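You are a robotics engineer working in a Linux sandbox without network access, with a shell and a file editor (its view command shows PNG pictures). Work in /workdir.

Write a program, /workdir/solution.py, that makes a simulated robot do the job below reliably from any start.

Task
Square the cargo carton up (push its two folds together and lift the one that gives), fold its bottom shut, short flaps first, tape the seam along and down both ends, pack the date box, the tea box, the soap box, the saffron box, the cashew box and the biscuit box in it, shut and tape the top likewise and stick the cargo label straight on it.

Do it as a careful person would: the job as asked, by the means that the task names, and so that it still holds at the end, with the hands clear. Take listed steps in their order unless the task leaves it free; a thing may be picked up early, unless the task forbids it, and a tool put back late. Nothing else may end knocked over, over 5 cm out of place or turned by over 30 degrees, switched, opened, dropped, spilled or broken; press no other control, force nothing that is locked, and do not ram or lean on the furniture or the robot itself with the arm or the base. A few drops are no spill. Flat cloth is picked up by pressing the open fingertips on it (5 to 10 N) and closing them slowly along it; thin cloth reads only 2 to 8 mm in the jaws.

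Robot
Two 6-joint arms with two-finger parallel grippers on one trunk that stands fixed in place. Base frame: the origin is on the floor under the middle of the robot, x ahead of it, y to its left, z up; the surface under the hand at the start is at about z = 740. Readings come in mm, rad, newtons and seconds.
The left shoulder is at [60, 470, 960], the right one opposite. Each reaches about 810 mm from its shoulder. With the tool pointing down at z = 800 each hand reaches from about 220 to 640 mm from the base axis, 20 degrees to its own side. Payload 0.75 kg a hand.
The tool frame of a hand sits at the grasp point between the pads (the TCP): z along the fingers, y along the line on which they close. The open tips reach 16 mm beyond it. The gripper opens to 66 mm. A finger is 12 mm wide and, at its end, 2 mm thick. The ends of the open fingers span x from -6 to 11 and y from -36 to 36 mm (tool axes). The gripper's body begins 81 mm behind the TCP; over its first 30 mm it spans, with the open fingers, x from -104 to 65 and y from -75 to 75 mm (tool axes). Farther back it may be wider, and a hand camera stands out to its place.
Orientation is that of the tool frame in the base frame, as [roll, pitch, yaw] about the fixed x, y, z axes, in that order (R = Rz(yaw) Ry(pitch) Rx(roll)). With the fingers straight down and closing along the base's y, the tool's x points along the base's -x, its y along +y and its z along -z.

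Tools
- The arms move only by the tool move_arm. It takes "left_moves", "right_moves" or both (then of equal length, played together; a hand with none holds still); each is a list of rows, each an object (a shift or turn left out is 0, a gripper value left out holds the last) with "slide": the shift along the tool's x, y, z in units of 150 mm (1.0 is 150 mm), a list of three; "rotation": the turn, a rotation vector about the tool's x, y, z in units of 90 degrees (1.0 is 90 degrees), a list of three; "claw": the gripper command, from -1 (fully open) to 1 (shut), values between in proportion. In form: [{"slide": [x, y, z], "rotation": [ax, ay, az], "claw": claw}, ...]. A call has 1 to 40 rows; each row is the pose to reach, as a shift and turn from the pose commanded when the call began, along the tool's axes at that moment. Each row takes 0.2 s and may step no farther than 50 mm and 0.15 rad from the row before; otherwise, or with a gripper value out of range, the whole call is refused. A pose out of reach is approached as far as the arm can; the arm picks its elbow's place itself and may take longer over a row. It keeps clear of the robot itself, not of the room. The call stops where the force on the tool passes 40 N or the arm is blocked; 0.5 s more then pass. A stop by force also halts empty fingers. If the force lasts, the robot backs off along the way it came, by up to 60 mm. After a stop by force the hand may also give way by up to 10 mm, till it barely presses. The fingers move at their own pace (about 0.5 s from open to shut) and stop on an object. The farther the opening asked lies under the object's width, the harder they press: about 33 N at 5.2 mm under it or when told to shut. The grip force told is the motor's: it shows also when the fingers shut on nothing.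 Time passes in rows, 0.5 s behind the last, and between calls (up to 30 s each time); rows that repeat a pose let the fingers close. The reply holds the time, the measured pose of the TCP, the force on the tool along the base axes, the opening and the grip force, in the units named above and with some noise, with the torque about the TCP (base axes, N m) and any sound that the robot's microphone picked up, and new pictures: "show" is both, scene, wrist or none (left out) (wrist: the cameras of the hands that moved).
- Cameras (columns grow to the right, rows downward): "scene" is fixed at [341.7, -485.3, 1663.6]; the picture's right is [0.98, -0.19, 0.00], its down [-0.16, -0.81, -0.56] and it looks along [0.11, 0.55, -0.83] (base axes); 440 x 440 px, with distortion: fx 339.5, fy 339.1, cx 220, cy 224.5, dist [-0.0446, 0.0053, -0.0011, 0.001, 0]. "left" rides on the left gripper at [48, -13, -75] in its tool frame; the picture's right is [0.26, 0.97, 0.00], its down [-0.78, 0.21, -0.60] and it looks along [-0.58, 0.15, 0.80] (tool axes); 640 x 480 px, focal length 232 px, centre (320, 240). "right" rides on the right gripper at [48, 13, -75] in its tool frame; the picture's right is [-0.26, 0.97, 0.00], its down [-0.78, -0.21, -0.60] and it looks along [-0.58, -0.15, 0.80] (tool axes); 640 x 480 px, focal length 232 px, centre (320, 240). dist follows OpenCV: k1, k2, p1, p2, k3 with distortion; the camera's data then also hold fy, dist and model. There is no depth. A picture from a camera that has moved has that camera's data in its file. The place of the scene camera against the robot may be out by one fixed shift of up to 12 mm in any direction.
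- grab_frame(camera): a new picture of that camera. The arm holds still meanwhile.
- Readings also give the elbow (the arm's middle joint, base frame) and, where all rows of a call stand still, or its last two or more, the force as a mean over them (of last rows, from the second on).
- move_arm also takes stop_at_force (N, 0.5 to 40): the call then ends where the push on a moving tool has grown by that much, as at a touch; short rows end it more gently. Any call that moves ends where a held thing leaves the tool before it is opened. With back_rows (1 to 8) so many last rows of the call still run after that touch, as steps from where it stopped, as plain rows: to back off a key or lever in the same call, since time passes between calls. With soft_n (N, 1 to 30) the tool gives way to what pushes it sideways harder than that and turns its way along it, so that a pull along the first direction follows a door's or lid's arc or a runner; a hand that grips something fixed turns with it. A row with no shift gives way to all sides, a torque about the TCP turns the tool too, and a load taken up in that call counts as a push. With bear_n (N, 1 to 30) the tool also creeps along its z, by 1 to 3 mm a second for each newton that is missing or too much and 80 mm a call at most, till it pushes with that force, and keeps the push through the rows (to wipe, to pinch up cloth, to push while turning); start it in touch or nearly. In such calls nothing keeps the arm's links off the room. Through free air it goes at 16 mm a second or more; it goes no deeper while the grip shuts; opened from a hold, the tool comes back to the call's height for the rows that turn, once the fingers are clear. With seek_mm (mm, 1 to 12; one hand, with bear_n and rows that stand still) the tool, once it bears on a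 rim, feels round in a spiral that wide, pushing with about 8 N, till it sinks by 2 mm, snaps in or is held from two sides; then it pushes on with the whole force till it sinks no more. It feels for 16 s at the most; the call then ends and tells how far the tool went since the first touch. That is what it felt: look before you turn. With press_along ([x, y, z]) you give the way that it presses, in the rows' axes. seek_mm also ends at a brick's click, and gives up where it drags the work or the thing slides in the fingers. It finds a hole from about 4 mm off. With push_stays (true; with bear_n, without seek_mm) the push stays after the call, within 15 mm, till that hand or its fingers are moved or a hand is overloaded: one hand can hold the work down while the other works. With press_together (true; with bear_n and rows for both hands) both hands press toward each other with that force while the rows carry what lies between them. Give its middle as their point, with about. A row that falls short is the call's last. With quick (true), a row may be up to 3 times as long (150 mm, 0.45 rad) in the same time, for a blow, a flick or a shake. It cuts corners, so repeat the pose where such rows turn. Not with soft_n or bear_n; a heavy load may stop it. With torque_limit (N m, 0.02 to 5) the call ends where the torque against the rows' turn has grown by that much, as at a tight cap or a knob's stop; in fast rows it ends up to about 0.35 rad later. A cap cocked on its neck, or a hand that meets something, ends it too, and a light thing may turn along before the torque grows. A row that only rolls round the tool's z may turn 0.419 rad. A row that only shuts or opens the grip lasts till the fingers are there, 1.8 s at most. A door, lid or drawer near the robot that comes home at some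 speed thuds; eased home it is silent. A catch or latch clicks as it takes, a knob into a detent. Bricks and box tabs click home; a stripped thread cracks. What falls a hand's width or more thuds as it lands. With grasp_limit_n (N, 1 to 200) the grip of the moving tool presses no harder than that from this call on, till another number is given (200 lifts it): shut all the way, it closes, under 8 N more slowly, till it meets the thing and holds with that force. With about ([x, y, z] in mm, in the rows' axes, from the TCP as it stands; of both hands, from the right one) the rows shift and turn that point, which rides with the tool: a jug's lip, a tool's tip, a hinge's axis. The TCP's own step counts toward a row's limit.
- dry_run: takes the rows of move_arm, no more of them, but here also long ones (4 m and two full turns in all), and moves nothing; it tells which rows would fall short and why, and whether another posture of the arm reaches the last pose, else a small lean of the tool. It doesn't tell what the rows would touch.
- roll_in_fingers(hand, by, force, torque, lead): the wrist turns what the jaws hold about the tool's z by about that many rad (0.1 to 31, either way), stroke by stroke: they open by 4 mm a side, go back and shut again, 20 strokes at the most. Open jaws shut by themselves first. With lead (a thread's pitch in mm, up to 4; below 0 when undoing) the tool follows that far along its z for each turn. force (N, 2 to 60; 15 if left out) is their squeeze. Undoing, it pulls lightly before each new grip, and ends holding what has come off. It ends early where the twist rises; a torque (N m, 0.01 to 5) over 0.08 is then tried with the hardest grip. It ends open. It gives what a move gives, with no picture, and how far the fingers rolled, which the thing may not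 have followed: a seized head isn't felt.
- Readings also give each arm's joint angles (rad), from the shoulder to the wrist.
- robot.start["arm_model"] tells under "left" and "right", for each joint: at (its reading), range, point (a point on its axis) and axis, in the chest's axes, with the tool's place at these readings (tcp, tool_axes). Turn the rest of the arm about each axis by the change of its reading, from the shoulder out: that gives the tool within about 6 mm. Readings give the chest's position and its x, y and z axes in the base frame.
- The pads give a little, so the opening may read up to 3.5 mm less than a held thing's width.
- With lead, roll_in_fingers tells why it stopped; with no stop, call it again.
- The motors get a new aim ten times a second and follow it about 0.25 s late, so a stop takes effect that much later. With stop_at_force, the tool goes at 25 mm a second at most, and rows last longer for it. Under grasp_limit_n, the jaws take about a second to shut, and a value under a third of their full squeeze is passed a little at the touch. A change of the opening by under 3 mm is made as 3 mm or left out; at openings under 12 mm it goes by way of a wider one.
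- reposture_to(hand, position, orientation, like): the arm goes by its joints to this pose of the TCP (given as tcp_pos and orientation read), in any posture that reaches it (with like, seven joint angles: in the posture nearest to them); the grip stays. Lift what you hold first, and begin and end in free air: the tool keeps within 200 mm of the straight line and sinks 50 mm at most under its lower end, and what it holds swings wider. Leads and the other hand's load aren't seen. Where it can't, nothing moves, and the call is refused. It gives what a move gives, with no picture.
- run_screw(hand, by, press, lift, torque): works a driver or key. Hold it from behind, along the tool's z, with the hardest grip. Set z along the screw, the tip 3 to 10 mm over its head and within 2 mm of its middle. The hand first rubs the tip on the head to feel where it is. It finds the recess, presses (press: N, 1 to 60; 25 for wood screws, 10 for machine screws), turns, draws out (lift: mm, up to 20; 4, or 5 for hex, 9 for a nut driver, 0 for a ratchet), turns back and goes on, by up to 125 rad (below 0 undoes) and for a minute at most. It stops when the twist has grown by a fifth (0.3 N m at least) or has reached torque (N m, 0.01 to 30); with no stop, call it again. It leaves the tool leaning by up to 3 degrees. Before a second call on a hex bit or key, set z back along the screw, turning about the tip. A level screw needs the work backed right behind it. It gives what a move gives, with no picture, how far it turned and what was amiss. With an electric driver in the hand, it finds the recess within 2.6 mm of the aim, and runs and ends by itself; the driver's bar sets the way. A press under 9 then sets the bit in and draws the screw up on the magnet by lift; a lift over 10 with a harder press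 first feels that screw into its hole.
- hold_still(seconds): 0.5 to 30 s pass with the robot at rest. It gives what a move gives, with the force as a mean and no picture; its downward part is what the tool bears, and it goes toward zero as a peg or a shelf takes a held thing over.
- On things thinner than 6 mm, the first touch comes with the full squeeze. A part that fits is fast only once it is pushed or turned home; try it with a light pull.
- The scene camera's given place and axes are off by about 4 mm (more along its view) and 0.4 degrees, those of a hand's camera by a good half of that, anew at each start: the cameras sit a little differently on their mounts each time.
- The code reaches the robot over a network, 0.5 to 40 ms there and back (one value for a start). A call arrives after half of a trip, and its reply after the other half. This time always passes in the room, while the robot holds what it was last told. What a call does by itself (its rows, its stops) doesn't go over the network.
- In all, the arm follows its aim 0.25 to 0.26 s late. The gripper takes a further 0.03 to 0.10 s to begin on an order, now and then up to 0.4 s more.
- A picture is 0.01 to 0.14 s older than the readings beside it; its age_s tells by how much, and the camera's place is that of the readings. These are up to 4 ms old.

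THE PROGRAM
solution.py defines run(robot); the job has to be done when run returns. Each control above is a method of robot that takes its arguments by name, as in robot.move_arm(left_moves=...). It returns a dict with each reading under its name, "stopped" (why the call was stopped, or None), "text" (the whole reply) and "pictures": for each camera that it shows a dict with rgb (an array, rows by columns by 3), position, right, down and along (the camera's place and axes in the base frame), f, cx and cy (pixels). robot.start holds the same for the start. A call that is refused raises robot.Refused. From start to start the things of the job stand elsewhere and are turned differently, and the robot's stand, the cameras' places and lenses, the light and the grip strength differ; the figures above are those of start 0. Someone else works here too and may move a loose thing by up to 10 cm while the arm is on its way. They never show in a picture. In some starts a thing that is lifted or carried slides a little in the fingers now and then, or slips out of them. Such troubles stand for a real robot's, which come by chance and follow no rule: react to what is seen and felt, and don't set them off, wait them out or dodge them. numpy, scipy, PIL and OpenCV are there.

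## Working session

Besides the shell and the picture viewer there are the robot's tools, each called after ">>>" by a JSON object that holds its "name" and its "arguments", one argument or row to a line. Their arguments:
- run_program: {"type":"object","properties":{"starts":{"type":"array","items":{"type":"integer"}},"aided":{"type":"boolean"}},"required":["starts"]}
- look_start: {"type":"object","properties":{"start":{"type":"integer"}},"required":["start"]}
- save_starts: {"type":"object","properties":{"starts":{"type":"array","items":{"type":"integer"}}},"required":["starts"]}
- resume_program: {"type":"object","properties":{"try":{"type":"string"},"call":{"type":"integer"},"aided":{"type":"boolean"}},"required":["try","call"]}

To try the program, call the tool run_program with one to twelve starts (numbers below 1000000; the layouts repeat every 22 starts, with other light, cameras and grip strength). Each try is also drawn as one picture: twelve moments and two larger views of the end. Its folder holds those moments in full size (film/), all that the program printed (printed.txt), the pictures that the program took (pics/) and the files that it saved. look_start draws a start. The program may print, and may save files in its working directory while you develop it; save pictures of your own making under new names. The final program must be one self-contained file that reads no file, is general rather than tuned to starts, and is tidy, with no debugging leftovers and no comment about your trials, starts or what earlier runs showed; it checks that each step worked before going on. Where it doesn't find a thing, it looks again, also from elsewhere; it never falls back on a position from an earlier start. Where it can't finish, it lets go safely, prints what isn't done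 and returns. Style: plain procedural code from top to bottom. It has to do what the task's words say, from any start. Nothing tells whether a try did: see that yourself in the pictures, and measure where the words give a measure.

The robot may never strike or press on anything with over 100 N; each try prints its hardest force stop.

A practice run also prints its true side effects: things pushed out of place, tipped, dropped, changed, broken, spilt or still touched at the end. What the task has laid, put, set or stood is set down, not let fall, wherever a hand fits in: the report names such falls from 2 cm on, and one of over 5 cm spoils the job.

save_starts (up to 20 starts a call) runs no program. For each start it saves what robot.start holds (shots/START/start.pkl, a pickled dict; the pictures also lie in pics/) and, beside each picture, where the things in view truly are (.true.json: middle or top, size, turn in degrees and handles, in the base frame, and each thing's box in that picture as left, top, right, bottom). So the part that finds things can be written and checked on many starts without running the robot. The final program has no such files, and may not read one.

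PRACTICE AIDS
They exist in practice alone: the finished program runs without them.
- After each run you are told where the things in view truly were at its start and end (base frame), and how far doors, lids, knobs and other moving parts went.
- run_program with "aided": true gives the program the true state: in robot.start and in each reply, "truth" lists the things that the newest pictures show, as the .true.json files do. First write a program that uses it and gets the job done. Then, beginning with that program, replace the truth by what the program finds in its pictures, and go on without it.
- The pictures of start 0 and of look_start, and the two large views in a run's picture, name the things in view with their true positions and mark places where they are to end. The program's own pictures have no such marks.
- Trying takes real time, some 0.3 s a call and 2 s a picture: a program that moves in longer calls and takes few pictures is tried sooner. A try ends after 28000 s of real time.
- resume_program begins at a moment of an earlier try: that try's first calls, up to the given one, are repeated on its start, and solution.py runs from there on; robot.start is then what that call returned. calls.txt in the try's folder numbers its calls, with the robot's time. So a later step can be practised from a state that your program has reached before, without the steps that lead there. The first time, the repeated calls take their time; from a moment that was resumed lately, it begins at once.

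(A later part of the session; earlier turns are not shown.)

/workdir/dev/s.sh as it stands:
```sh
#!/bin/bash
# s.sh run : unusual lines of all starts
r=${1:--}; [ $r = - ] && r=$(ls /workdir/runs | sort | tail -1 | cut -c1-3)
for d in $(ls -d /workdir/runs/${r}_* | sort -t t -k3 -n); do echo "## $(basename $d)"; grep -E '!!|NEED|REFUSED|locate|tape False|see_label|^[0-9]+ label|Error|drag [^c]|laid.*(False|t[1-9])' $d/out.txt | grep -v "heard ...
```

```bash
cd /workdir; dev/s.sh 097 130; grep -E 'drag|locate|laid|!!|NEED' runs/097_start110/out.txt | cut -c1-200 | tail -60
```

```text
## 097_start103
51 locate gun [ 524.8 -331.6   80.6] off inf err [7.8 5.9 0.6] calls 0
51 locate label [ 274.2 -253.5   -0.5] off inf err [ 5.6 10.6 -0.5] calls 0
145 locate gun [ 523.9 -333.    81. ] off 2 err [7.8 4.5 1. ] calls 2
193 locate gun [ 525.2 -334.5   81.4] off 2 err [7.  5.1 0.4] calls 2
232 !! lay_box/travel/emulate:2150 None heard: thud
234 !! DROP lay_box/travel/emulate:2151 7 9 [447.6 245.8 966.9]
236 laid date False [1 3 0 0] [237. -38. -87.] y-27 t0
238 locate date [446.7 246.7  55.4] off 51 err [-4.9  1.9 -4.6] calls 2
241 locate date [451.5 246.2  60.1] off 7 err [-0.1  1.3  0.1] calls 0
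279 locate soap [383.5 314.5   9.4] off 17 err [2.  1.6 0.4] calls 0
287 !! pack/take_box:1783 stopped in row 1 (left hand): LEFT 
297 !! pack/take_box:1783 stopped in row 1 (left hand): LEFT 
327 !! lay_box/travel/emulate:2150 None heard: thud
329 !! DROP lay_box/travel/emulate:2151 9 13 [384.2 272.9 939.8]
331 laid saffron False [ 0  0 -3  0] [248.  27. -94.] y-18 t0
333 locate saffron [382.1 262.8  69.1] off 65 err [-1.5  3.9  0.1] calls 2
361 !! lay_box/travel/emulate:2150 None heard: thud
363 !! DROP lay_box/travel/emulate:2151 7 11 [467.7 333.2 949.2]
365 laid cashew False [0 0 0 0] [310. -50. -86.] y-4 t0
367 locate cashew [460.9 321.8  83. ] off 76 err [-2.7  2.9  0. ] calls 2
## 097_start104
153 !! lay_tape/travel/travel:481 stopped in row 21 (right hand): LEFT heard: thud
153 NEED tape_seam/lay_tape/need:2049 the tape gun slipped
160 locate gun [ 607.3 -443.9  171.1] off inf err [ 7.8 50.2  0.1] calls 0
178 tape False [0.0, 0.0, 0.0, 0.0, 0.0, 0.0, 0.0, 0.0, 0.0]
178 drag gun [ 607.3 -443.9  171.1] [ 607.3 -403.9  171.1]
199 locate gun [ 610.9 -477.7  164.8] off 35 err [ 9.4 43.5 -1.2] calls 18
199 drag gun [ 610.9 -477.7  164.8] [ 610.9 -457.7  164.8]
220 locate gun [ 617.1 -508.6  161.4] off 32 err [15.9 42.  -1.6] calls 18
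220 drag gun [ 617.1 -508.6  161.4] [ 617.1 -488.6  161.4]
223 locate gun [ 612.1 -516.7  160.5] off 10 err [11.7 50.9  0.5] calls 0
238 locate gun [ 617.9 -503.3  159. ] off 15 err [15.  49.1 -1. ] calls 9
238 drag gun [ 617.9 -503.3  159. ] [ 617.9 -383.3  159. ]
241 locate gun [ 614.9 -504.9  160.2] off 4 err [12.4 50.1  0.2] calls 0
274 locate gun [ 617.8 -388.7  163.3] off 7 err [12.  56.1  2.3] calls 27
274 drag gun [ 617.8 -388.7  163.3] [ 617.8 -348.7  163.3]
304 locate gun [ 617.4 -389.   163.4] off 1 err [11.6 56.2  2.4] calls 27
320 locate gun [ 620.3 -353.7  161.5] off 6 err [12.1 53.   0.5] calls 9
320 drag gun [ 620.3 -353.7  161.5] [ 620.3 -353.7  110.5]
332 locate gun [ 620.8 -353.8  161.5] off 1 err [12.7 52.9  0.5] calls 9
339 locate gun [ 629.6 -374.9  108.3] off 23 err [47.8 13.1  0.3] calls 0
339 drag gun [ 629.6 -374.9  108.3] [ 629.6 -294.9  108.3]
360 locate gun [ 633.1 -368.4  108. ] off 7 err [50.9 19.4  0. ] calls 18
385 locate gun [ 633.5 -294.3  110.1] off 4 err [55.3 21.9  2.1] calls 18
385 drag gun [ 633.5 -294.3  110.1] [ 633.5 -274.3  110.1]
406 locate gun [ 633.2 -294.   110.3] off 0 err [55.3 22.4  2.3] calls 18
422 locate gun [ 632.  -273.8  110.9] off 2 err [54.1 22.2  2.9] calls 9
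422 drag gun [ 632.  -273.8  110.9] [ 632.  -273.8   59.9]
434 locate gun [ 632.7 -273.8  110.7] off 1 err [54.5 22.1  2.7] calls 9
459 locate gun [ 634.  -286.3   58.8] off 13 err [ 50.7 -24.4  -0.2] calls 18
459 drag gun [ 634.  -286.3   58.8] [ 634.  -286.3   37.8]
480 locate gun [ 633.2 -286.5   58.9] off 1 err [ 50.  -24.7  -0.1] calls 18
496 locate gun [ 631.  -289.4   39.4] off 5 err [ 39.  -37.6  -0.6] calls 9
509 locate gun [ 631.1 -288.8   39.5] off 1 err [ 39.3 -37.2  -0.5] calls 9
520 locate gun [ 652.2 -370.7   42.1] off inf err [ 8.1 -0.7  1.1] calls 0
608 !! lay_box/travel/emulate:2150 None heard: thud
610 !! DROP lay_box/travel/emulate:2151 4 13 [373.4 266.9 900.3]
612 laid date False [-2  4  0  3] [261.  46. -87.] y55 t0
614 locate date [370.1 273.  142.4] off 43 err [-2.   2.4  0.4] calls 2
619 locate date [370.1 271.6 143.3] off 2 err [-2.   1.1  1.3] calls 2
625 !! pack/take_box:1783 stopped in row 6 (left hand): LEFT 
632 locate date [373.3 266.2 147.6] off 8 err [-1.8  0.7  0.6] calls 2
673 locate soap [461.6 301.6   8.5] off 2 err [-2.4  3.  -0.5] calls 2
699 !! lay_box/travel/emulate:2150 None heard: thud
701 !! DROP lay_box/travel/emulate:2151 11 15 [442.2 284.6 955.5]
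703 laid saffron False [ 0  0 -4  0] [260. -32. -94.] y29 t0
705 locate saffron [446.1 269.7 117.1] off 67 err [-2.9  2.1  1.1] calls 2
710 locate saffron [446.7 269.5 117. ] off 1 err [-2.4  1.9  1. ] calls 2
730 locate cashew [544.9 427.8 121.8] off 2 err [-3.1  6.3  0.8] calls 0
735 !! pack/take_box:1783 stopped in row 5 (left hand): LEFT 
740 locate cashew [547.5 422.2 125. ] off 7 err [-1.6  3.7  1. ] calls 0
746 !! lay_box/travel/emulate:2150 None heard: thud
748 !! DROP lay_box/travel/emulate:2151 20 38 [492.  308.4 929.6]
750 laid cashew False [0 0 0 0] [263. -54. -86.] y81 t0
752 locate cashew [467.7 274.2 168.2] off 48 err [-2.4  2.7  0.2] calls 2
757 locate cashew [467.7 274.7 169. ] off 1 err [-2.4  3.2  1. ] calls 2
785 locate biscuit [729.7 405.6  55.3] off 18 err [-3.3  6.1  1.3] calls 0
## 097_start105
231 !! lay_box/travel/emulate:2150 None heard: thud
233 !! DROP lay_box/travel/emulate:2151 8 12 [474.1 309.1 950.3]
235 laid date False [-1 -2 -1 -2] [296. -87. -78.] y-8 t90
237 locate date [512.  296.3  77.9] off 100 err [ 6.1 -0.1 -0.1] calls 2
242 locate date [503.9 300.4  78.5] off inf err [-2.   4.1  0.5] calls 2
247 locate date [504.1 300.4  78.4] off 0 err [-1.8  4.1  0.4] calls 2
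264 laid date True [55  3  5  2] [ 52.  46. -70.] y-0 t90
305 locate saffron [634.7 529.  153.2] off 3 err [-4.3  5.7  0.2] calls 0
311 !! lay_box/travel/emulate:2150 None heard: thud
313 !! DROP lay_box/travel/emulate:2151 3 14 [604.8 449.7 887.8]
315 laid saffron False [ 0  0 -2  0] [ 431. -181.  -94.] y38 t0
317 locate saffron [601.2 431.6 125.3] off 76 err [-2.7  4.3  0.3] calls 2
345 !! lay_box/travel/emulate:2150 None heard: thud
347 !! DROP lay_box/travel/emulate:2151 26 37 [445.9 279.2 948.3]
349 laid cashew False [0 0 0 0] [258. -17. -86.] y62 t0
351 locate cashew [429.8 267.9 149.2] off 28 err [-1.1  1.6  0.2] calls 2
373 locate biscuit [655.9 337.8  73.7] off 7 err [-3.  -1.6  0.7] calls 0
## 097_start106
147 locate gun [ 509.4 -354.9   88.3] off 2 err [-1.7  3.5  0.3] calls 2
197 locate gun [ 507.8 -357.2   88.3] off 3 err [-1.3  4.2  0.3] calls 2
235 !! pack/take_box:1783 stopped in row 6 (left hand): LEFT 
246 !! lay_box/travel/emulate:2150 None heard: thud
248 !! DROP lay_box/travel/emulate:2151 4 7 [387.4 260.6 935.4]
250 laid date False [1 1 2 2] [245.  20. -87.] y5 t0
252 locate date [392.9 256.8  92. ] off 48 err [0. 2. 0.] calls 2
320 locate saffron [433.2 369.7 112. ] off 75 err [3.4 1.9 3. ] calls 0
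331 !! DROP lay_box/travel/emulate:2151 16 35 [418.7 300.9 901.7]
333 laid saffron False [ 0  0 -3  0] [289.  25. -94.] y-31 t0
335 locate saffron [385.7 302.3  56.2] off 63 err [-0.1  2.5 -0.8] calls 2
344 !! lay_box/travel/travel:481 stopped in row 6 (left hand): LEFT heard: thud
346 laid saffron False [0 0 2 0] [179.  55. -94.] y-64 t180
348 locate saffron [351.4 195.7  23.3] off 77 err [-0.4  4.8 -0.7] calls 2
357 !! lay_box/travel/emulate:2150 None heard: thud
359 !! DROP lay_box/travel/emulate:2151 8 12 [425.6 233.  953.7]
361 laid saffron False [0 0 0 0] [208. -18. -94.] y-19 t180
363 locate saffron [425.7 220.5  68.9] off 48 err [-0.1  3.6 -0.1] calls 2
382 laid saffron True [ 0  0  2 37] [-53. -40. -87.] y1 t180
385 locate cashew [608.9 316.   98.6] off 8 err [-3.9 10.2 -0.4] calls 0
## 097_start107
51 locate gun [ 642.  -407.5   80.8] off inf err [7.7 4.2 0.8] calls 0
140 drag gun [ 642.  -407.5   80.8] [ 642.  -407.5   59.8]
230 locate date [579.4 441.8 165. ] off 6 err [-4.1  6.2 -0. ] calls 0
238 !! DROP lay_box/travel/emulate:2151 3 13 [562.  373.9 897.4]
240 laid date False [1 1 1 1] [ 372. -133.  -69.] y63 t23
258 locate date [558.6 385.2 167.1] off 81 err [ 8.1  9.6 17.1] calls 18
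279 locate date [558.6 385.2 166.8] off 0 err [ 8.1  9.5 16.8] calls 18
288 locate date [544.5 387.  158.7] off 16 err [-4.   4.3 -0.3] calls 0
354 !! lay_box/travel/emulate:2150 None heard: thud
356 !! DROP lay_box/travel/emulate:2151 7 9 [426.6 276.6 960.9]
358 laid saffron False [ 1  0 -2  0] [244. -19. -94.] y-4 t0
360 locate saffron [422.8 254.4  84.5] off 33 err [-3.7  3.7  0.5] calls 2
365 locate saffron [423.8 254.4  84.1] off 1 err [-2.7  3.7  0.1] calls 2
391 !! lay_box/travel/emulate:2150 None heard: thud
393 !! DROP lay_box/travel/emulate:2151 8 18 [578.8 247.5 928.8]
395 laid cashew False [0 0 0 0] [ 238. -174.  -86.] y60 t0
397 locate cashew [582.  245.1 -32.1] off 68 err [-3.4  4.4  0.9] calls 2
419 locate biscuit [646.6 352.5  12.8] off 12 err [-4.9  6.8 -0.2] calls 0
## 097_start110
141 drag gun [ 715.4 -356.1   92. ] [ 655.4 -356.1   92. ]
150 drag gun [ 652.3 -356.7   92. ] [ 612.3 -336.7   92. ]
159 locate gun [ 631.  -339.4   82. ] off 21 err [-3.4  4.2 -0. ] calls 0
159 drag gun [ 631.  -339.4   82. ] [ 591.  -339.4   82. ]
180 !! lay_tape/travel/travel:481 stopped in row 21 (right hand): LEFT heard: thud
180 NEED tape_seam/lay_tape/need:2049 the tape gun slipped
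196 locate gun [ 651.6 -325.7  134.9] off inf err [13.4 22.4 -0.1] calls 9
214 tape False [0.0, 0.0, 0.0, 0.0, 0.0, 0.0, 0.0, 0.0, 0.0]
214 drag gun [ 651.6 -325.7  134.9] [ 711.8 -265.7  134.9]
219 locate gun [ 649.  -326.3  134.5] off 3 err [10.2 21.  -0.5] calls 2
226 drag gun [ 733.  -253.1  114.8] [ 633.  -313.1  114.8]
229 locate gun [ 731.8 -254.4  114.8] off 2 err [-6.9  2.2 -0.2] calls 0
235 locate gun [ 665.  -271.6  141.7] off 59 err [-7.7  0.7 -0.3] calls 0
235 drag gun [ 665.  -271.6  141.7] [ 585.  -271.6  141.7]
238 locate gun [ 665.1 -270.9  141.5] off 1 err [-7.7  1.  -0.5] calls 0
244 locate gun [ 584.2 -273.   140.8] off 2 err [-8.4  2.5 -0.2] calls 0
244 drag gun [ 584.2 -273.   140.8] [ 544.2 -273.   140.8]
247 locate gun [ 585.1 -272.9  140.9] off 1 err [-7.4  2.7 -0.1] calls 0
253 locate gun [ 544.3 -270.5  140.6] off 3 err [-7.5  2.7 -0.4] calls 0
253 drag gun [ 544.3 -270.5  140.6] [ 544.3 -270.5   89.6]
262 locate gun [ 577.5 -266.4   76.4] off 36 err [-5.5  2.9 -0.6] calls 0
349 !! lay_box/travel/emulate:2150 None heard: thud
351 !! DROP lay_box/travel/emulate:2151 3 7 [394.7 277.4 916. ]
353 laid date False [0 0 0 0] [272.  25. -87.] y11 t0
355 locate date [394.2 280.8  96.4] off 61 err [ 0.1  1.8 -0.6] calls 2
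358 locate date [400.2 355.8  96.7] off 75 err [ 0.  -0.2 -0.3] calls 0
361 locate date [402.1 374.4  96.4] off 19 err [ 1.   3.4 -0.6] calls 0
383 locate tea [360.  484.9  89.6] off 8 err [ 1.8 -5.1 -0.4] calls 0
410 locate soap [693.  152.5  99.2] off 31 err [-2.2  3.5  0.2] calls 0
410 drag soap [693.  152.5  99.2] [593.  152.5  99.2]
415 locate soap [693.1 151.3  99.4] off 1 err [-2.   2.3  0.4] calls 2
424 locate soap [693.4 151.7  99.4] off 100 err [-1.7  2.7  0.4] calls 2
424 drag soap [693.4 151.7  99.4] [593.4 151.7  99.4]
429 locate soap [693.6 151.4  99.5] off 0 err [-1.5  2.4  0.5] calls 2
438 locate soap [693.3 151.7  99.3] off 100 err [-0.8  2.7  0.3] calls 2
438 drag soap [693.3 151.7  99.3] [593.3 151.7  99.3]
443 locate soap [693.6 151.6  99.6] off 0 err [-0.5  2.6  0.6] calls 2
452 locate soap [693.2 151.3  99.4] off 100 err [-0.9  2.3  0.4] calls 2
452 drag soap [693.2 151.3  99.4] [593.2 151.3  99.4]
457 locate soap [692.8 151.3  99.4] off 0 err [-1.3  2.3  0.4] calls 2
466 locate soap [693.5 151.6  99.5] off 100 err [-0.6  2.6  0.5] calls 2
466 drag soap [693.5 151.6  99.5] [593.5 151.6  99.5]
471 locate soap [693.5 151.2  99.5] off 0 err [-0.6  2.2  0.5] calls 2
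480 locate soap [693.1 151.1  99.4] off 100 err [-1.   2.1  0.4] calls 2
480 drag soap [693.1 151.1  99.4] [593.1 151.1  99.4]
485 locate soap [692.9 151.7  99.6] off 1 err [-1.2  2.7  0.6] calls 2
494 locate soap [692.7 152.   99.4] off 100 err [-1.4  3.   0.4] calls 2
494 NEED pack/take_box/need:2049 the soap box cannot be picked up
## 097_start111
160 !! tape_seam/take_gun:1529 stopped in row 11 (right hand): LEFT 
168 locate gun [ 684.  -375.4   91.8] off 76 err [-3.5 -1.8 -0.2] calls 2
168 drag gun [ 684.  -375.4   91.8] [ 664.  -375.4   91.8]
177 locate gun [ 676.3 -376.2   86. ] off 14 err [-4.9 -0.1 -1. ] calls 0
177 drag gun [ 676.3 -376.2   86. ] [ 636.3 -336.2   86. ]
186 drag gun [ 636.2 -336.5   86.4] [ 616.2 -336.5   86.4]
195 drag gun [ 618.1 -337.2   85.2] [ 578.1 -337.2   85.2]
291 !! lay_box/travel/emulate:2150 None heard: thud
293 !! DROP lay_box/travel/emulate:2151 5 7 [405.5 253.6 955.1]
295 laid date False [0 1 1 2] [248.   9. -87.] y2 t0
297 locate date [408.1 260.   87.7] off 46 err [ 0.3  2.7 -1.3] calls 2
302 locate date [407.8 260.   89.2] off 2 err [0.  2.6 0.2] calls 2
349 locate soap [514.7 560.  113.4] off 79 err [-0.1 -4.4  0.4] calls 0
377 !! lay_box/travel/emulate:2150 None heard: thud
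379 !! DROP lay_box/travel/emulate:2151 9 12 [477.8 271.2 962.1]
381 laid saffron False [ 0  0 -6  0] [200. -84. -94.] y13 t180
383 locate saffron [487.7 203.9 103.9] off 100 err [-4.1  1.6  2.9] calls 2
388 locate saffron [491.1 204.6 101. ] off 5 err [-0.7  2.2  0. ] calls 2
405 laid saffron True [ 0  0  2 35] [-50. -40. -87.] y-0 t180
410 locate cashew [506.2 309.9  13.2] off 1 err [-0.6  3.6 -0.8] calls 2
417 !! lay_box/travel/emulate:2150 None heard: thud
419 !! DROP lay_box/travel/emulate:2151 10 13 [443.  244.6 971.6]
421 laid cashew False [0 0 0 0] [211. -11. -86.] y-3 t0
423 locate cashew [421.4 222.7  84. ] off 73 err [-1.4  0.3  0. ] calls 2
428 locate cashew [422.1 224.2  84.4] off 2 err [-0.7  1.9  0.4] calls 2
450 locate biscuit [716.7 375.   35.9] off 5 err [-6.1  7.7 -1.1] calls 2
## 097_start112
221 locate date [280.6 338.9  61.5] off 45 err [1.6 6.5 0.5] calls 0
224 locate date [271.8 291.4  62.2] off 48 err [-0.3 -3.1  1.2] calls 0
233 !! lay_box/travel/emulate:2150 None heard: thud
235 !! DROP lay_box/travel/emulate:2151 2 7 [324.2 257.4 897.9]
237 laid date False [ 0  0 -1  1] [254.  88. -87.] y-18 t0
239 locate date [319.2 266.7  68.8] off 73 err [-2.9 -2.8 -0.2] calls 2
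305 !! lay_box/travel/emulate:2150 None heard: thud
307 !! DROP lay_box/travel/emulate:2151 10 19 [478.2 270.  915.5]
309 laid saffron False [ 0  0 -2  0] [218. -86. -94.] y-15 t180
311 locate saffron [490.1 223.6  72.7] off 88 err [-2.   0.1 -0.3] calls 2
330 laid saffron True [ 0  0 -2 38] [-50. -39. -87.] y0 t180
342 !! lay_box/travel/emulate:2150 None heard: thud
344 !! DROP lay_box/travel/emulate:2151 5 6 [421.7 245.4 974.2]
346 laid cashew False [0 0 0 0] [227. -10. -86.] y-4 t0
348 locate cashew [417.6 238.1  83.9] off 24 err [-1.5  0.6  0.9] calls 2
52 drag carton [433.1 103.   16.9] [460.  90.  12.]
64 locate carton [458.5  86.4  13. ] off 4 err [ 25.4 -16.6  -4. ] calls 0
141 drag gun [ 715.4 -356.1   92. ] [ 655.4 -356.1   92. ]
150 drag gun [ 652.3 -356.7   92. ] [ 612.3 -336.7   92. ]
159 locate gun [ 631.  -339.4   82. ] off 21 err [-3.4  4.2 -0. ] calls 0
159 drag gun [ 631.  -339.4   82. ] [ 591.  -339.4   82. ]
180 !! lay_tape/travel/travel:481 stopped in row 21 (right hand): the held thing left the tool; the commanded pose is now the measured one heard: thud
180 NEED tape_seam/lay_tape/need:2049 the tape gun slipped
196 locate gun [ 651.6 -325.7  134.9] off inf err [13.4 22.4 -0.1] calls 9
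214 drag gun [ 651.6 -325.7  134.9] [ 711.8 -265.7  134.9]
219 locate gun [ 649.  -326.3  134.5] off 3 err [10.2 21.  -0.5] calls 2
226 drag gun [ 733.  -253.1  114.8] [ 633.  -313.1  114.8]
229 locate gun [ 731.8 -254.4  114.8] off 2 err [-6.9  2.2 -0.2] calls 0
235 locate gun [ 665.  -271.6  141.7] off 59 err [-7.7  0.7 -0.3] calls 0
235 drag gun [ 665.  -271.6  141.7] [ 585.  -271.6  141.7]
238 locate gun [ 665.1 -270.9  141.5] off 1 err [-7.7  1.  -0.5] calls 0
244 locate gun [ 584.2 -273.   140.8] off 2 err [-8.4  2.5 -0.2] calls 0
244 drag gun [ 584.2 -273.   140.8] [ 544.2 -273.   140.8]
247 locate gun [ 585.1 -272.9  140.9] off 1 err [-7.4  2.7 -0.1] calls 0
253 locate gun [ 544.3 -270.5  140.6] off 3 err [-7.5  2.7 -0.4] calls 0
253 drag gun [ 544.3 -270.5  140.6] [ 544.3 -270.5   89.6]
262 locate gun [ 577.5 -266.4   76.4] off 36 err [-5.5  2.9 -0.6] calls 0
299 !! tape_seam/lay_tape:1615 None heard: snap
349 !! lay_box/travel/emulate:2150 None heard: thud
351 !! DROP lay_box/travel/emulate:2151 3 7 [394.7 277.4 916. ]
353 laid date False [0 0 0 0] [272.  25. -87.] y11 t0
355 locate date [394.2 280.8  96.4] off 61 err [ 0.1  1.8 -0.6] calls 2
358 locate date [400.2 355.8  96.7] off 75 err [ 0.  -0.2 -0.3] calls 0
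361 locate date [402.1 374.4  96.4] off 19 err [ 1.   3.4 -0.6] calls 0
380 laid date True [32  0  0  0] [ 54.  35. -80.] y-1 t0
383 locate tea [360.  484.9  89.6] off 8 err [ 1.8 -5.1 -0.4] calls 0
399 laid tea True [ 0 33  0  0] [ 59. -42. -78.] y-1 t0
410 locate soap [693.  152.5  99.2] off 31 err [-2.2  3.5  0.2] calls 0
410 drag soap [693.  152.5  99.2] [593.  152.5  99.2]
415 locate soap [693.1 151.3  99.4] off 1 err [-2.   2.3  0.4] calls 2
424 locate soap [693.4 151.7  99.4] off 100 err [-1.7  2.7  0.4] calls 2
424 drag soap [693.4 151.7  99.4] [593.4 151.7  99.4]
429 locate soap [693.6 151.4  99.5] off 0 err [-1.5  2.4  0.5] calls 2
438 locate soap [693.3 151.7  99.3] off 100 err [-0.8  2.7  0.3] calls 2
438 drag soap [693.3 151.7  99.3] [593.3 151.7  99.3]
443 locate soap [693.6 151.6  99.6] off 0 err [-0.5  2.6  0.6] calls 2
452 locate soap [693.2 151.3  99.4] off 100 err [-0.9  2.3  0.4] calls 2
452 drag soap [693.2 151.3  99.4] [593.2 151.3  99.4]
457 locate soap [692.8 151.3  99.4] off 0 err [-1.3  2.3  0.4] calls 2
466 locate soap [693.5 151.6  99.5] off 100 err [-0.6  2.6  0.5] calls 2
466 drag soap [693.5 151.6  99.5] [593.5 151.6  99.5]
471 locate soap [693.5 151.2  99.5] off 0 err [-0.6  2.2  0.5] calls 2
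480 locate soap [693.1 151.1  99.4] off 100 err [-1.   2.1  0.4] calls 2
480 drag soap [693.1 151.1  99.4] [593.1 151.1  99.4]
485 locate soap [692.9 151.7  99.6] off 1 err [-1.2  2.7  0.6] calls 2
494 locate soap [692.7 152.   99.4] off 100 err [-1.4  3.   0.4] calls 2
494 NEED pack/take_box/need:2049 the soap box cannot be picked up
```

```bash
cd /workdir; wc -l src/p?.py; cat src/p4.py
```

```text
  498 src/p1.py
  364 src/p2.py
  206 src/p3.py
  215 src/p4.py
  140 src/p5.py
  245 src/p6.py
  182 src/p7.py
  121 src/p8.py
   36 src/p9.py
 2007 total
# ---------------------------------------------------------------- squaring the carton and standing it up

ON_FLAPS, ON_BOTTOM = TABLE + 136.8, TABLE + 52.5   # the height of the carton's middle
WORK_PLACE, PACK_PLACE = (399, -40, 146), (398, 10, 90)


def drag(name, goal, spots, force, gap=66, rise=0):
    """Slide a thing over the table; spots tells where the fingertips press on it or, with no force, push at it as they rise."""
    start = PLACE[name]

    def press(hand, slant, share, lift=0, push=0):
        way = beside(start, *spots[hand]) - SHOULDER[hand]
        place = start + (goal - start) * share
        axes = tilted(atan2(way[1], way[0]) + (place[2] - start[2]) / 2 + slant[1], slant[0])
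        pull = unit(beside(goal, *spots[hand]) - beside(start, *spots[hand])) * min(share, 0.4)
        return at(beside(place, *spots[hand]) + (lift + rise * share) * UP, axes, TIP, push * (pull - UP))

    def cost(hand, slant):
        poses = [press(hand, slant, 0, 50)] + [press(hand, slant, share) for share in (0, 0.25, 0.5, 0.75, 1)]
        return slant[0] / 50 + max(0, slant[0] - 52) / 2 + abs(slant[1]) / 10 + lack_of_room(hand, poses, gap, (name, 'table'))

    choices = [(tilt, swing) for tilt in range(10, 71, 5) for swing in (0, -20, 20)]
    slants = {hand: min(choices, key=lambda slant: cost(hand, slant)) for hand in spots}

    def station(*where):
        return {hand: press(hand, slants[hand], *where) for hand in spots}

    if not come_over(name, {hand: [station(0, 50)[hand], station(0)[hand], station(1)[hand]] for hand in spots}, gap):
        return
    glide_both([station(0, 12)], free=True)
    glide_both([station(0), station(0, 0, force)], step=5)
    glide_both([station(0.5, 0, force), station(1, 0, force), station(1), station(1, 12)], step=8)
    glide_both([station(1, 70)], step=20, free=True)
    note_place(name, goal)
    locate(name, list(spots)[-1], shoot('scene', *spots))


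def better_place(name, near, cost, turns):
    """The place, not far from near and with a clear way from there, at which a thing costs least to take."""
    def total(goal):
        in_the_way = sum(crowding(blocks_of(name, near + (goal - near) * share), 4, name) for share in (0.3, 0.6, 1))
        return cost(goal) + abs(goal[2] - near[2]) / 10 + 2 * in_the_way

    return cheapest([near + [x, y, angle] for x in range(-200, 101, 20) for y in range(-120, 121, 20) for angle in turns], near, total, 25)


def left_fold(place, y, z, push=NO_PUSH, tilt=28):
    """Shut fingertips beside the lying carton's left fold."""
    return at(beside(place, 0, 125 + y, z), tilted(place[2] - 90, tilt, -90), TIP, rz(place[2]) @ push)


def right_fold(place, angle, y=0, z=0, push=NO_PUSH):
    """Shut fingertips in the right fold when its wall has risen by angle."""
    point = beside(place, 0, y - 120 - 170 * cos(angle), z + 1.5 + 170 * sin(angle))
    return at(point, tilted(place[2] + 90, np.interp(angle, [0, 90, 140], [26, 42, 36]), 90), TIP, rz(place[2]) @ push)


def pinch(middle, axes, skew, back=0):
    """The left hand's hold on the long bottom flap of side 3."""
    return at(middle + axes @ (side_of(skew, 3)[0] + 112 * UP), axes @ frame((-sin(18), 0, -cos(18)), (1, 0, 0)), (2, 0, back))


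def in_the_middle(place):
    """Where the open carton gets to when it is pushed sideways to the middle of the table."""
    return np.r_[beside(place, 0, min(0, 10 - place[1]), 0)[:2], place[2]]


def squaring_cost(place):
    middle = in_the_middle(place)
    arc = [right_fold(place, 0, -16), right_fold(place, 45), right_fold(place, 88), right_fold(middle, 88), right_fold(middle, 138)]
    cost = crowding(placed(flat_blocks(FLAT_SKEW), place), 10) + crowding(placed(flat_blocks(-45), middle), 10)
    cost += lack_of_room('left', [left_fold(place, 3, 0), left_fold(place, -15, 52, tilt=50)], 0, ('carton', 'table'))
    cost += lack_of_room('right', arc, 0, ('carton', 'table'))
    return cost + lack_of_room('left', [pinch(*lying(*middle, 0), back) for back in (60, 0)], 36, ('carton',), 16)


def make_room():
    """Slide the flat carton to where both folds can be got at and it can be opened past square."""
    for _ in range(3):
        start = PLACE['carton']
        places = [start] + [np.array([x, y, a], float) for x in range(420, 541, 20) for y in range(50, 171, 20) for a in (-12, 0, 12)]
        costs = [squaring_cost(place) + norm(place - start) / 40 for place in places]
        goal = places[int(np.argmin(costs))]
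        if costs[0] < min(costs) + 3 or norm(goal - start) < 8:
            return
        drag('carton', goal, {'left': (0, 60, 9), 'right': (0, -210, 13)}, 6)


def table_under(hand, pose):
    """Press on the table at a pose and tell by how much the hand's height reads too high there."""
    glide(hand, moved(pose, 8 * UP), step=10, free=True)
    glide(hand, pose, pose[:2] + (-5 * UP,), step=3)
    return pose_of(hand)[0][2] - pose[0][2]


def open_tube(higher):
    """Push the folds together till the right one gives, lift it and fold the carton over past square."""
    place, start = PLACE['carton'], max(2, 90 - CARTON['skew'])
    flat = start < 8
    arc = [right_fold(place, a) for a in np.linspace(start, 88, 5)] + [right_fold(in_the_middle(place), a) for a in (88, 113, 138)]
    travel('left', left_fold(place, 3, 50), left_fold(place, 3, 0), left_fold(in_the_middle(place), 0, 52, tilt=50), gap=0)
    travel('right', right_fold(place, start, -22, 50), *arc, gap=0)
    see_carton(lies=True)
    if norm(PLACE['carton'] - place) > 8:
        return
    place = PLACE['carton']
    low = table_under('left', left_fold(place, 3, 0))
    high = higher + (table_under('right', right_fold(place, 0, -16, -1.5)) if flat else 0)
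    glide('right', right_fold(place, start, -16, high + 4 * flat), step=4)
    glide('right', right_fold(place, start, -10, high), step=3, free=True)
    place = np.r_[beside(place, 0, 4, 0)[:2], place[2]]

    def squeeze(angle, force):
        way = unit([0, 240 + 170 * cos(angle), -170 * sin(angle)])
        return {'left': left_fold(place, -1, low, -force * way - 3 * UP),
                'right': right_fold(place, angle, -2, high * max(0, 1 - angle / 30), force * way)}

    def prop(angle, down):
        return {'left': left_fold(place, -2 - 52 * cos(angle) / sin(angle), 52, (0, -3, 0), 50),
                'right': right_fold(place, angle, -2, push=(0, 3, -down))}

    ramp_up = ((2, 0), (2, 6), (2, 14), (8, 18), (14, 18), (20, 15), (30, 12), (45, 8), (60, 6), (68, 5))
    rising = [squeeze(angle, force) for angle, force in ramp_up if angle >= start]
    glide_both([squeeze(start, 0), *rising, prop(74, 3), prop(84, 3)], step=5)
    place = in_the_middle(place)
    glide_both([prop(84, 3), prop(96, 8)], step=8)
    glide_both([{'left': left_fold(place, 40, 70, tilt=50), 'right': right_fold(place, 100, push=-8 * UP)}], step=6)
    glide('left', left_fold(place, 90, 150), left_fold(place, 205, 200), step=20, free=True)
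    glide('right', *[right_fold(place, angle, push=-np.interp(angle, [100, 125], [8, 3]) * UP) for angle in range(102, 139, 6)], step=6)
    wait(6)
    glide('right', *[right_fold(place, angle, z=(138 - angle) / 4) for angle in range(130, 79, -10)], step=8)
    glide('right', right_fold(place, 80, -50, 70), step=20, free=True)
    PLACE['carton'] = place
    note_carton(skew=5)
    see_carton(lies=True)


def square():
    make_room()
    note_carton(**dict(zip(('middle', 'axes', 'skew'), lying(*PLACE['carton'], FLAT_SKEW))), upper=(0,) * 4, lower=(0,) * 4)
    for higher in (0, 0, 2, -2, 4):
        open_tube(higher)
        if abs(CARTON['skew']) < 15:
            return
    need(False, 'the carton does not stay open')


def find_fallen_carton():
    """See whether the carton has come to lie or to stand, and where."""
    park('left')
    views = shoot('scene') + look('left', CARTON['middle'] + [-80, 180, 330], CARTON['middle'])
    on_side = find(views, flat_blocks(5), ('brown',), 0.14, card_in_room, range(-80, 81, 5))
    on_flaps = find(views, carton_blocks((ON_FLAPS - TABLE) * UP, np.eye(3), 5), ('brown',), 0.14, card_in_room, range(55, 235, 5))
    place = PLACE['carton'] = max(on_side, on_flaps, key=lambda x: x[0])[1]
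    note_carton(middle=np.r_[place[:2], ON_FLAPS], axes=rz(place[2]), skew=5)
    see_carton(lies=on_side[0] > on_flaps[0])


def carry_by_flap(goal, lift):
    """Take the open carton by a flap and stand it at goal with its bottom up."""
    skew = CARTON['skew']
    start, end = at(CARTON['middle'], CARTON['axes']), at(np.r_[goal[:2], ON_FLAPS], rz(goal[2]))
    way = [between(moved(start, lift * UP), moved(end, min(lift, 55) * UP), k / 8) for k in range(9)]
    poses = [pinch(*pose[:2], skew) for pose in [start] + way + [end]]
    hover = pinch(*start[:2], skew, 60)
    travel('left', hover, *poses, gap=36)
    see_carton(lies=start[1][2, 2] < 0.5)
    if norm(CARTON['middle'] - start[0]) > 15:
        return
    poses[0] = pinch(CARTON['middle'], CARTON['axes'], CARTON['skew'])
    settle('left')
    glide('left', poses[0])
    grip('left', 0)
    if gap_of('left') < 0.4:
        grip('left', 36)
        glide('left', hover)
        return
    ARM['left']['taken'] = poses[0]
    carry('left', [(0, 0, 0, 1)], 1.3, (0, -87, 112))
    held = glide('left', *poses[1:-1], step=10) and glide('left', moved(poses[-1], 10 * UP), step=8)
    carry('left')
    if held:
        glide('left', moved(poses[-1], -2 * UP), step=4)
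    grip('left', 36)
    glide('left', moved(aim_of('left'), -60 * aim_of('left')[1][:, 2]), free=True)
    note_carton(middle=end[0], axes=end[1])
    if held:
        see_carton()
    else:
        find_fallen_carton()


def off_from(goal):
    """How far the carton is from a place; a degree counts as 3 mm."""
    return norm(np.r_[CARTON['middle'][:2] - goal[:2], 3 * wrap(heading(CARTON['axes']) - goal[2])])


def free_place(x, y, angle):
    """The place near x, y at which the standing carton keeps clear of the other things."""
    places = [np.array([x + dx, y + dy, angle], float) for dx in (0, -10, 10, 20) for dy in range(-40, 61, 10)]
    return min(places, key=lambda place: norm(place - [x, y, angle]) / 4
               + crowding(carton_blocks(np.r_[place[:2], ON_FLAPS], rz(angle), 0), 22))


def stand_up():
    goal = free_place(*WORK_PLACE)
    park('right')
    for _ in range(5):
        stands = CARTON['axes'][2, 2] > 0.5
        if stands and off_from(goal) < 16:
            return
        carry_by_flap(goal, 15 if stands else 90)
    need(False, 'the carton does not stand where it can be worked on')
```

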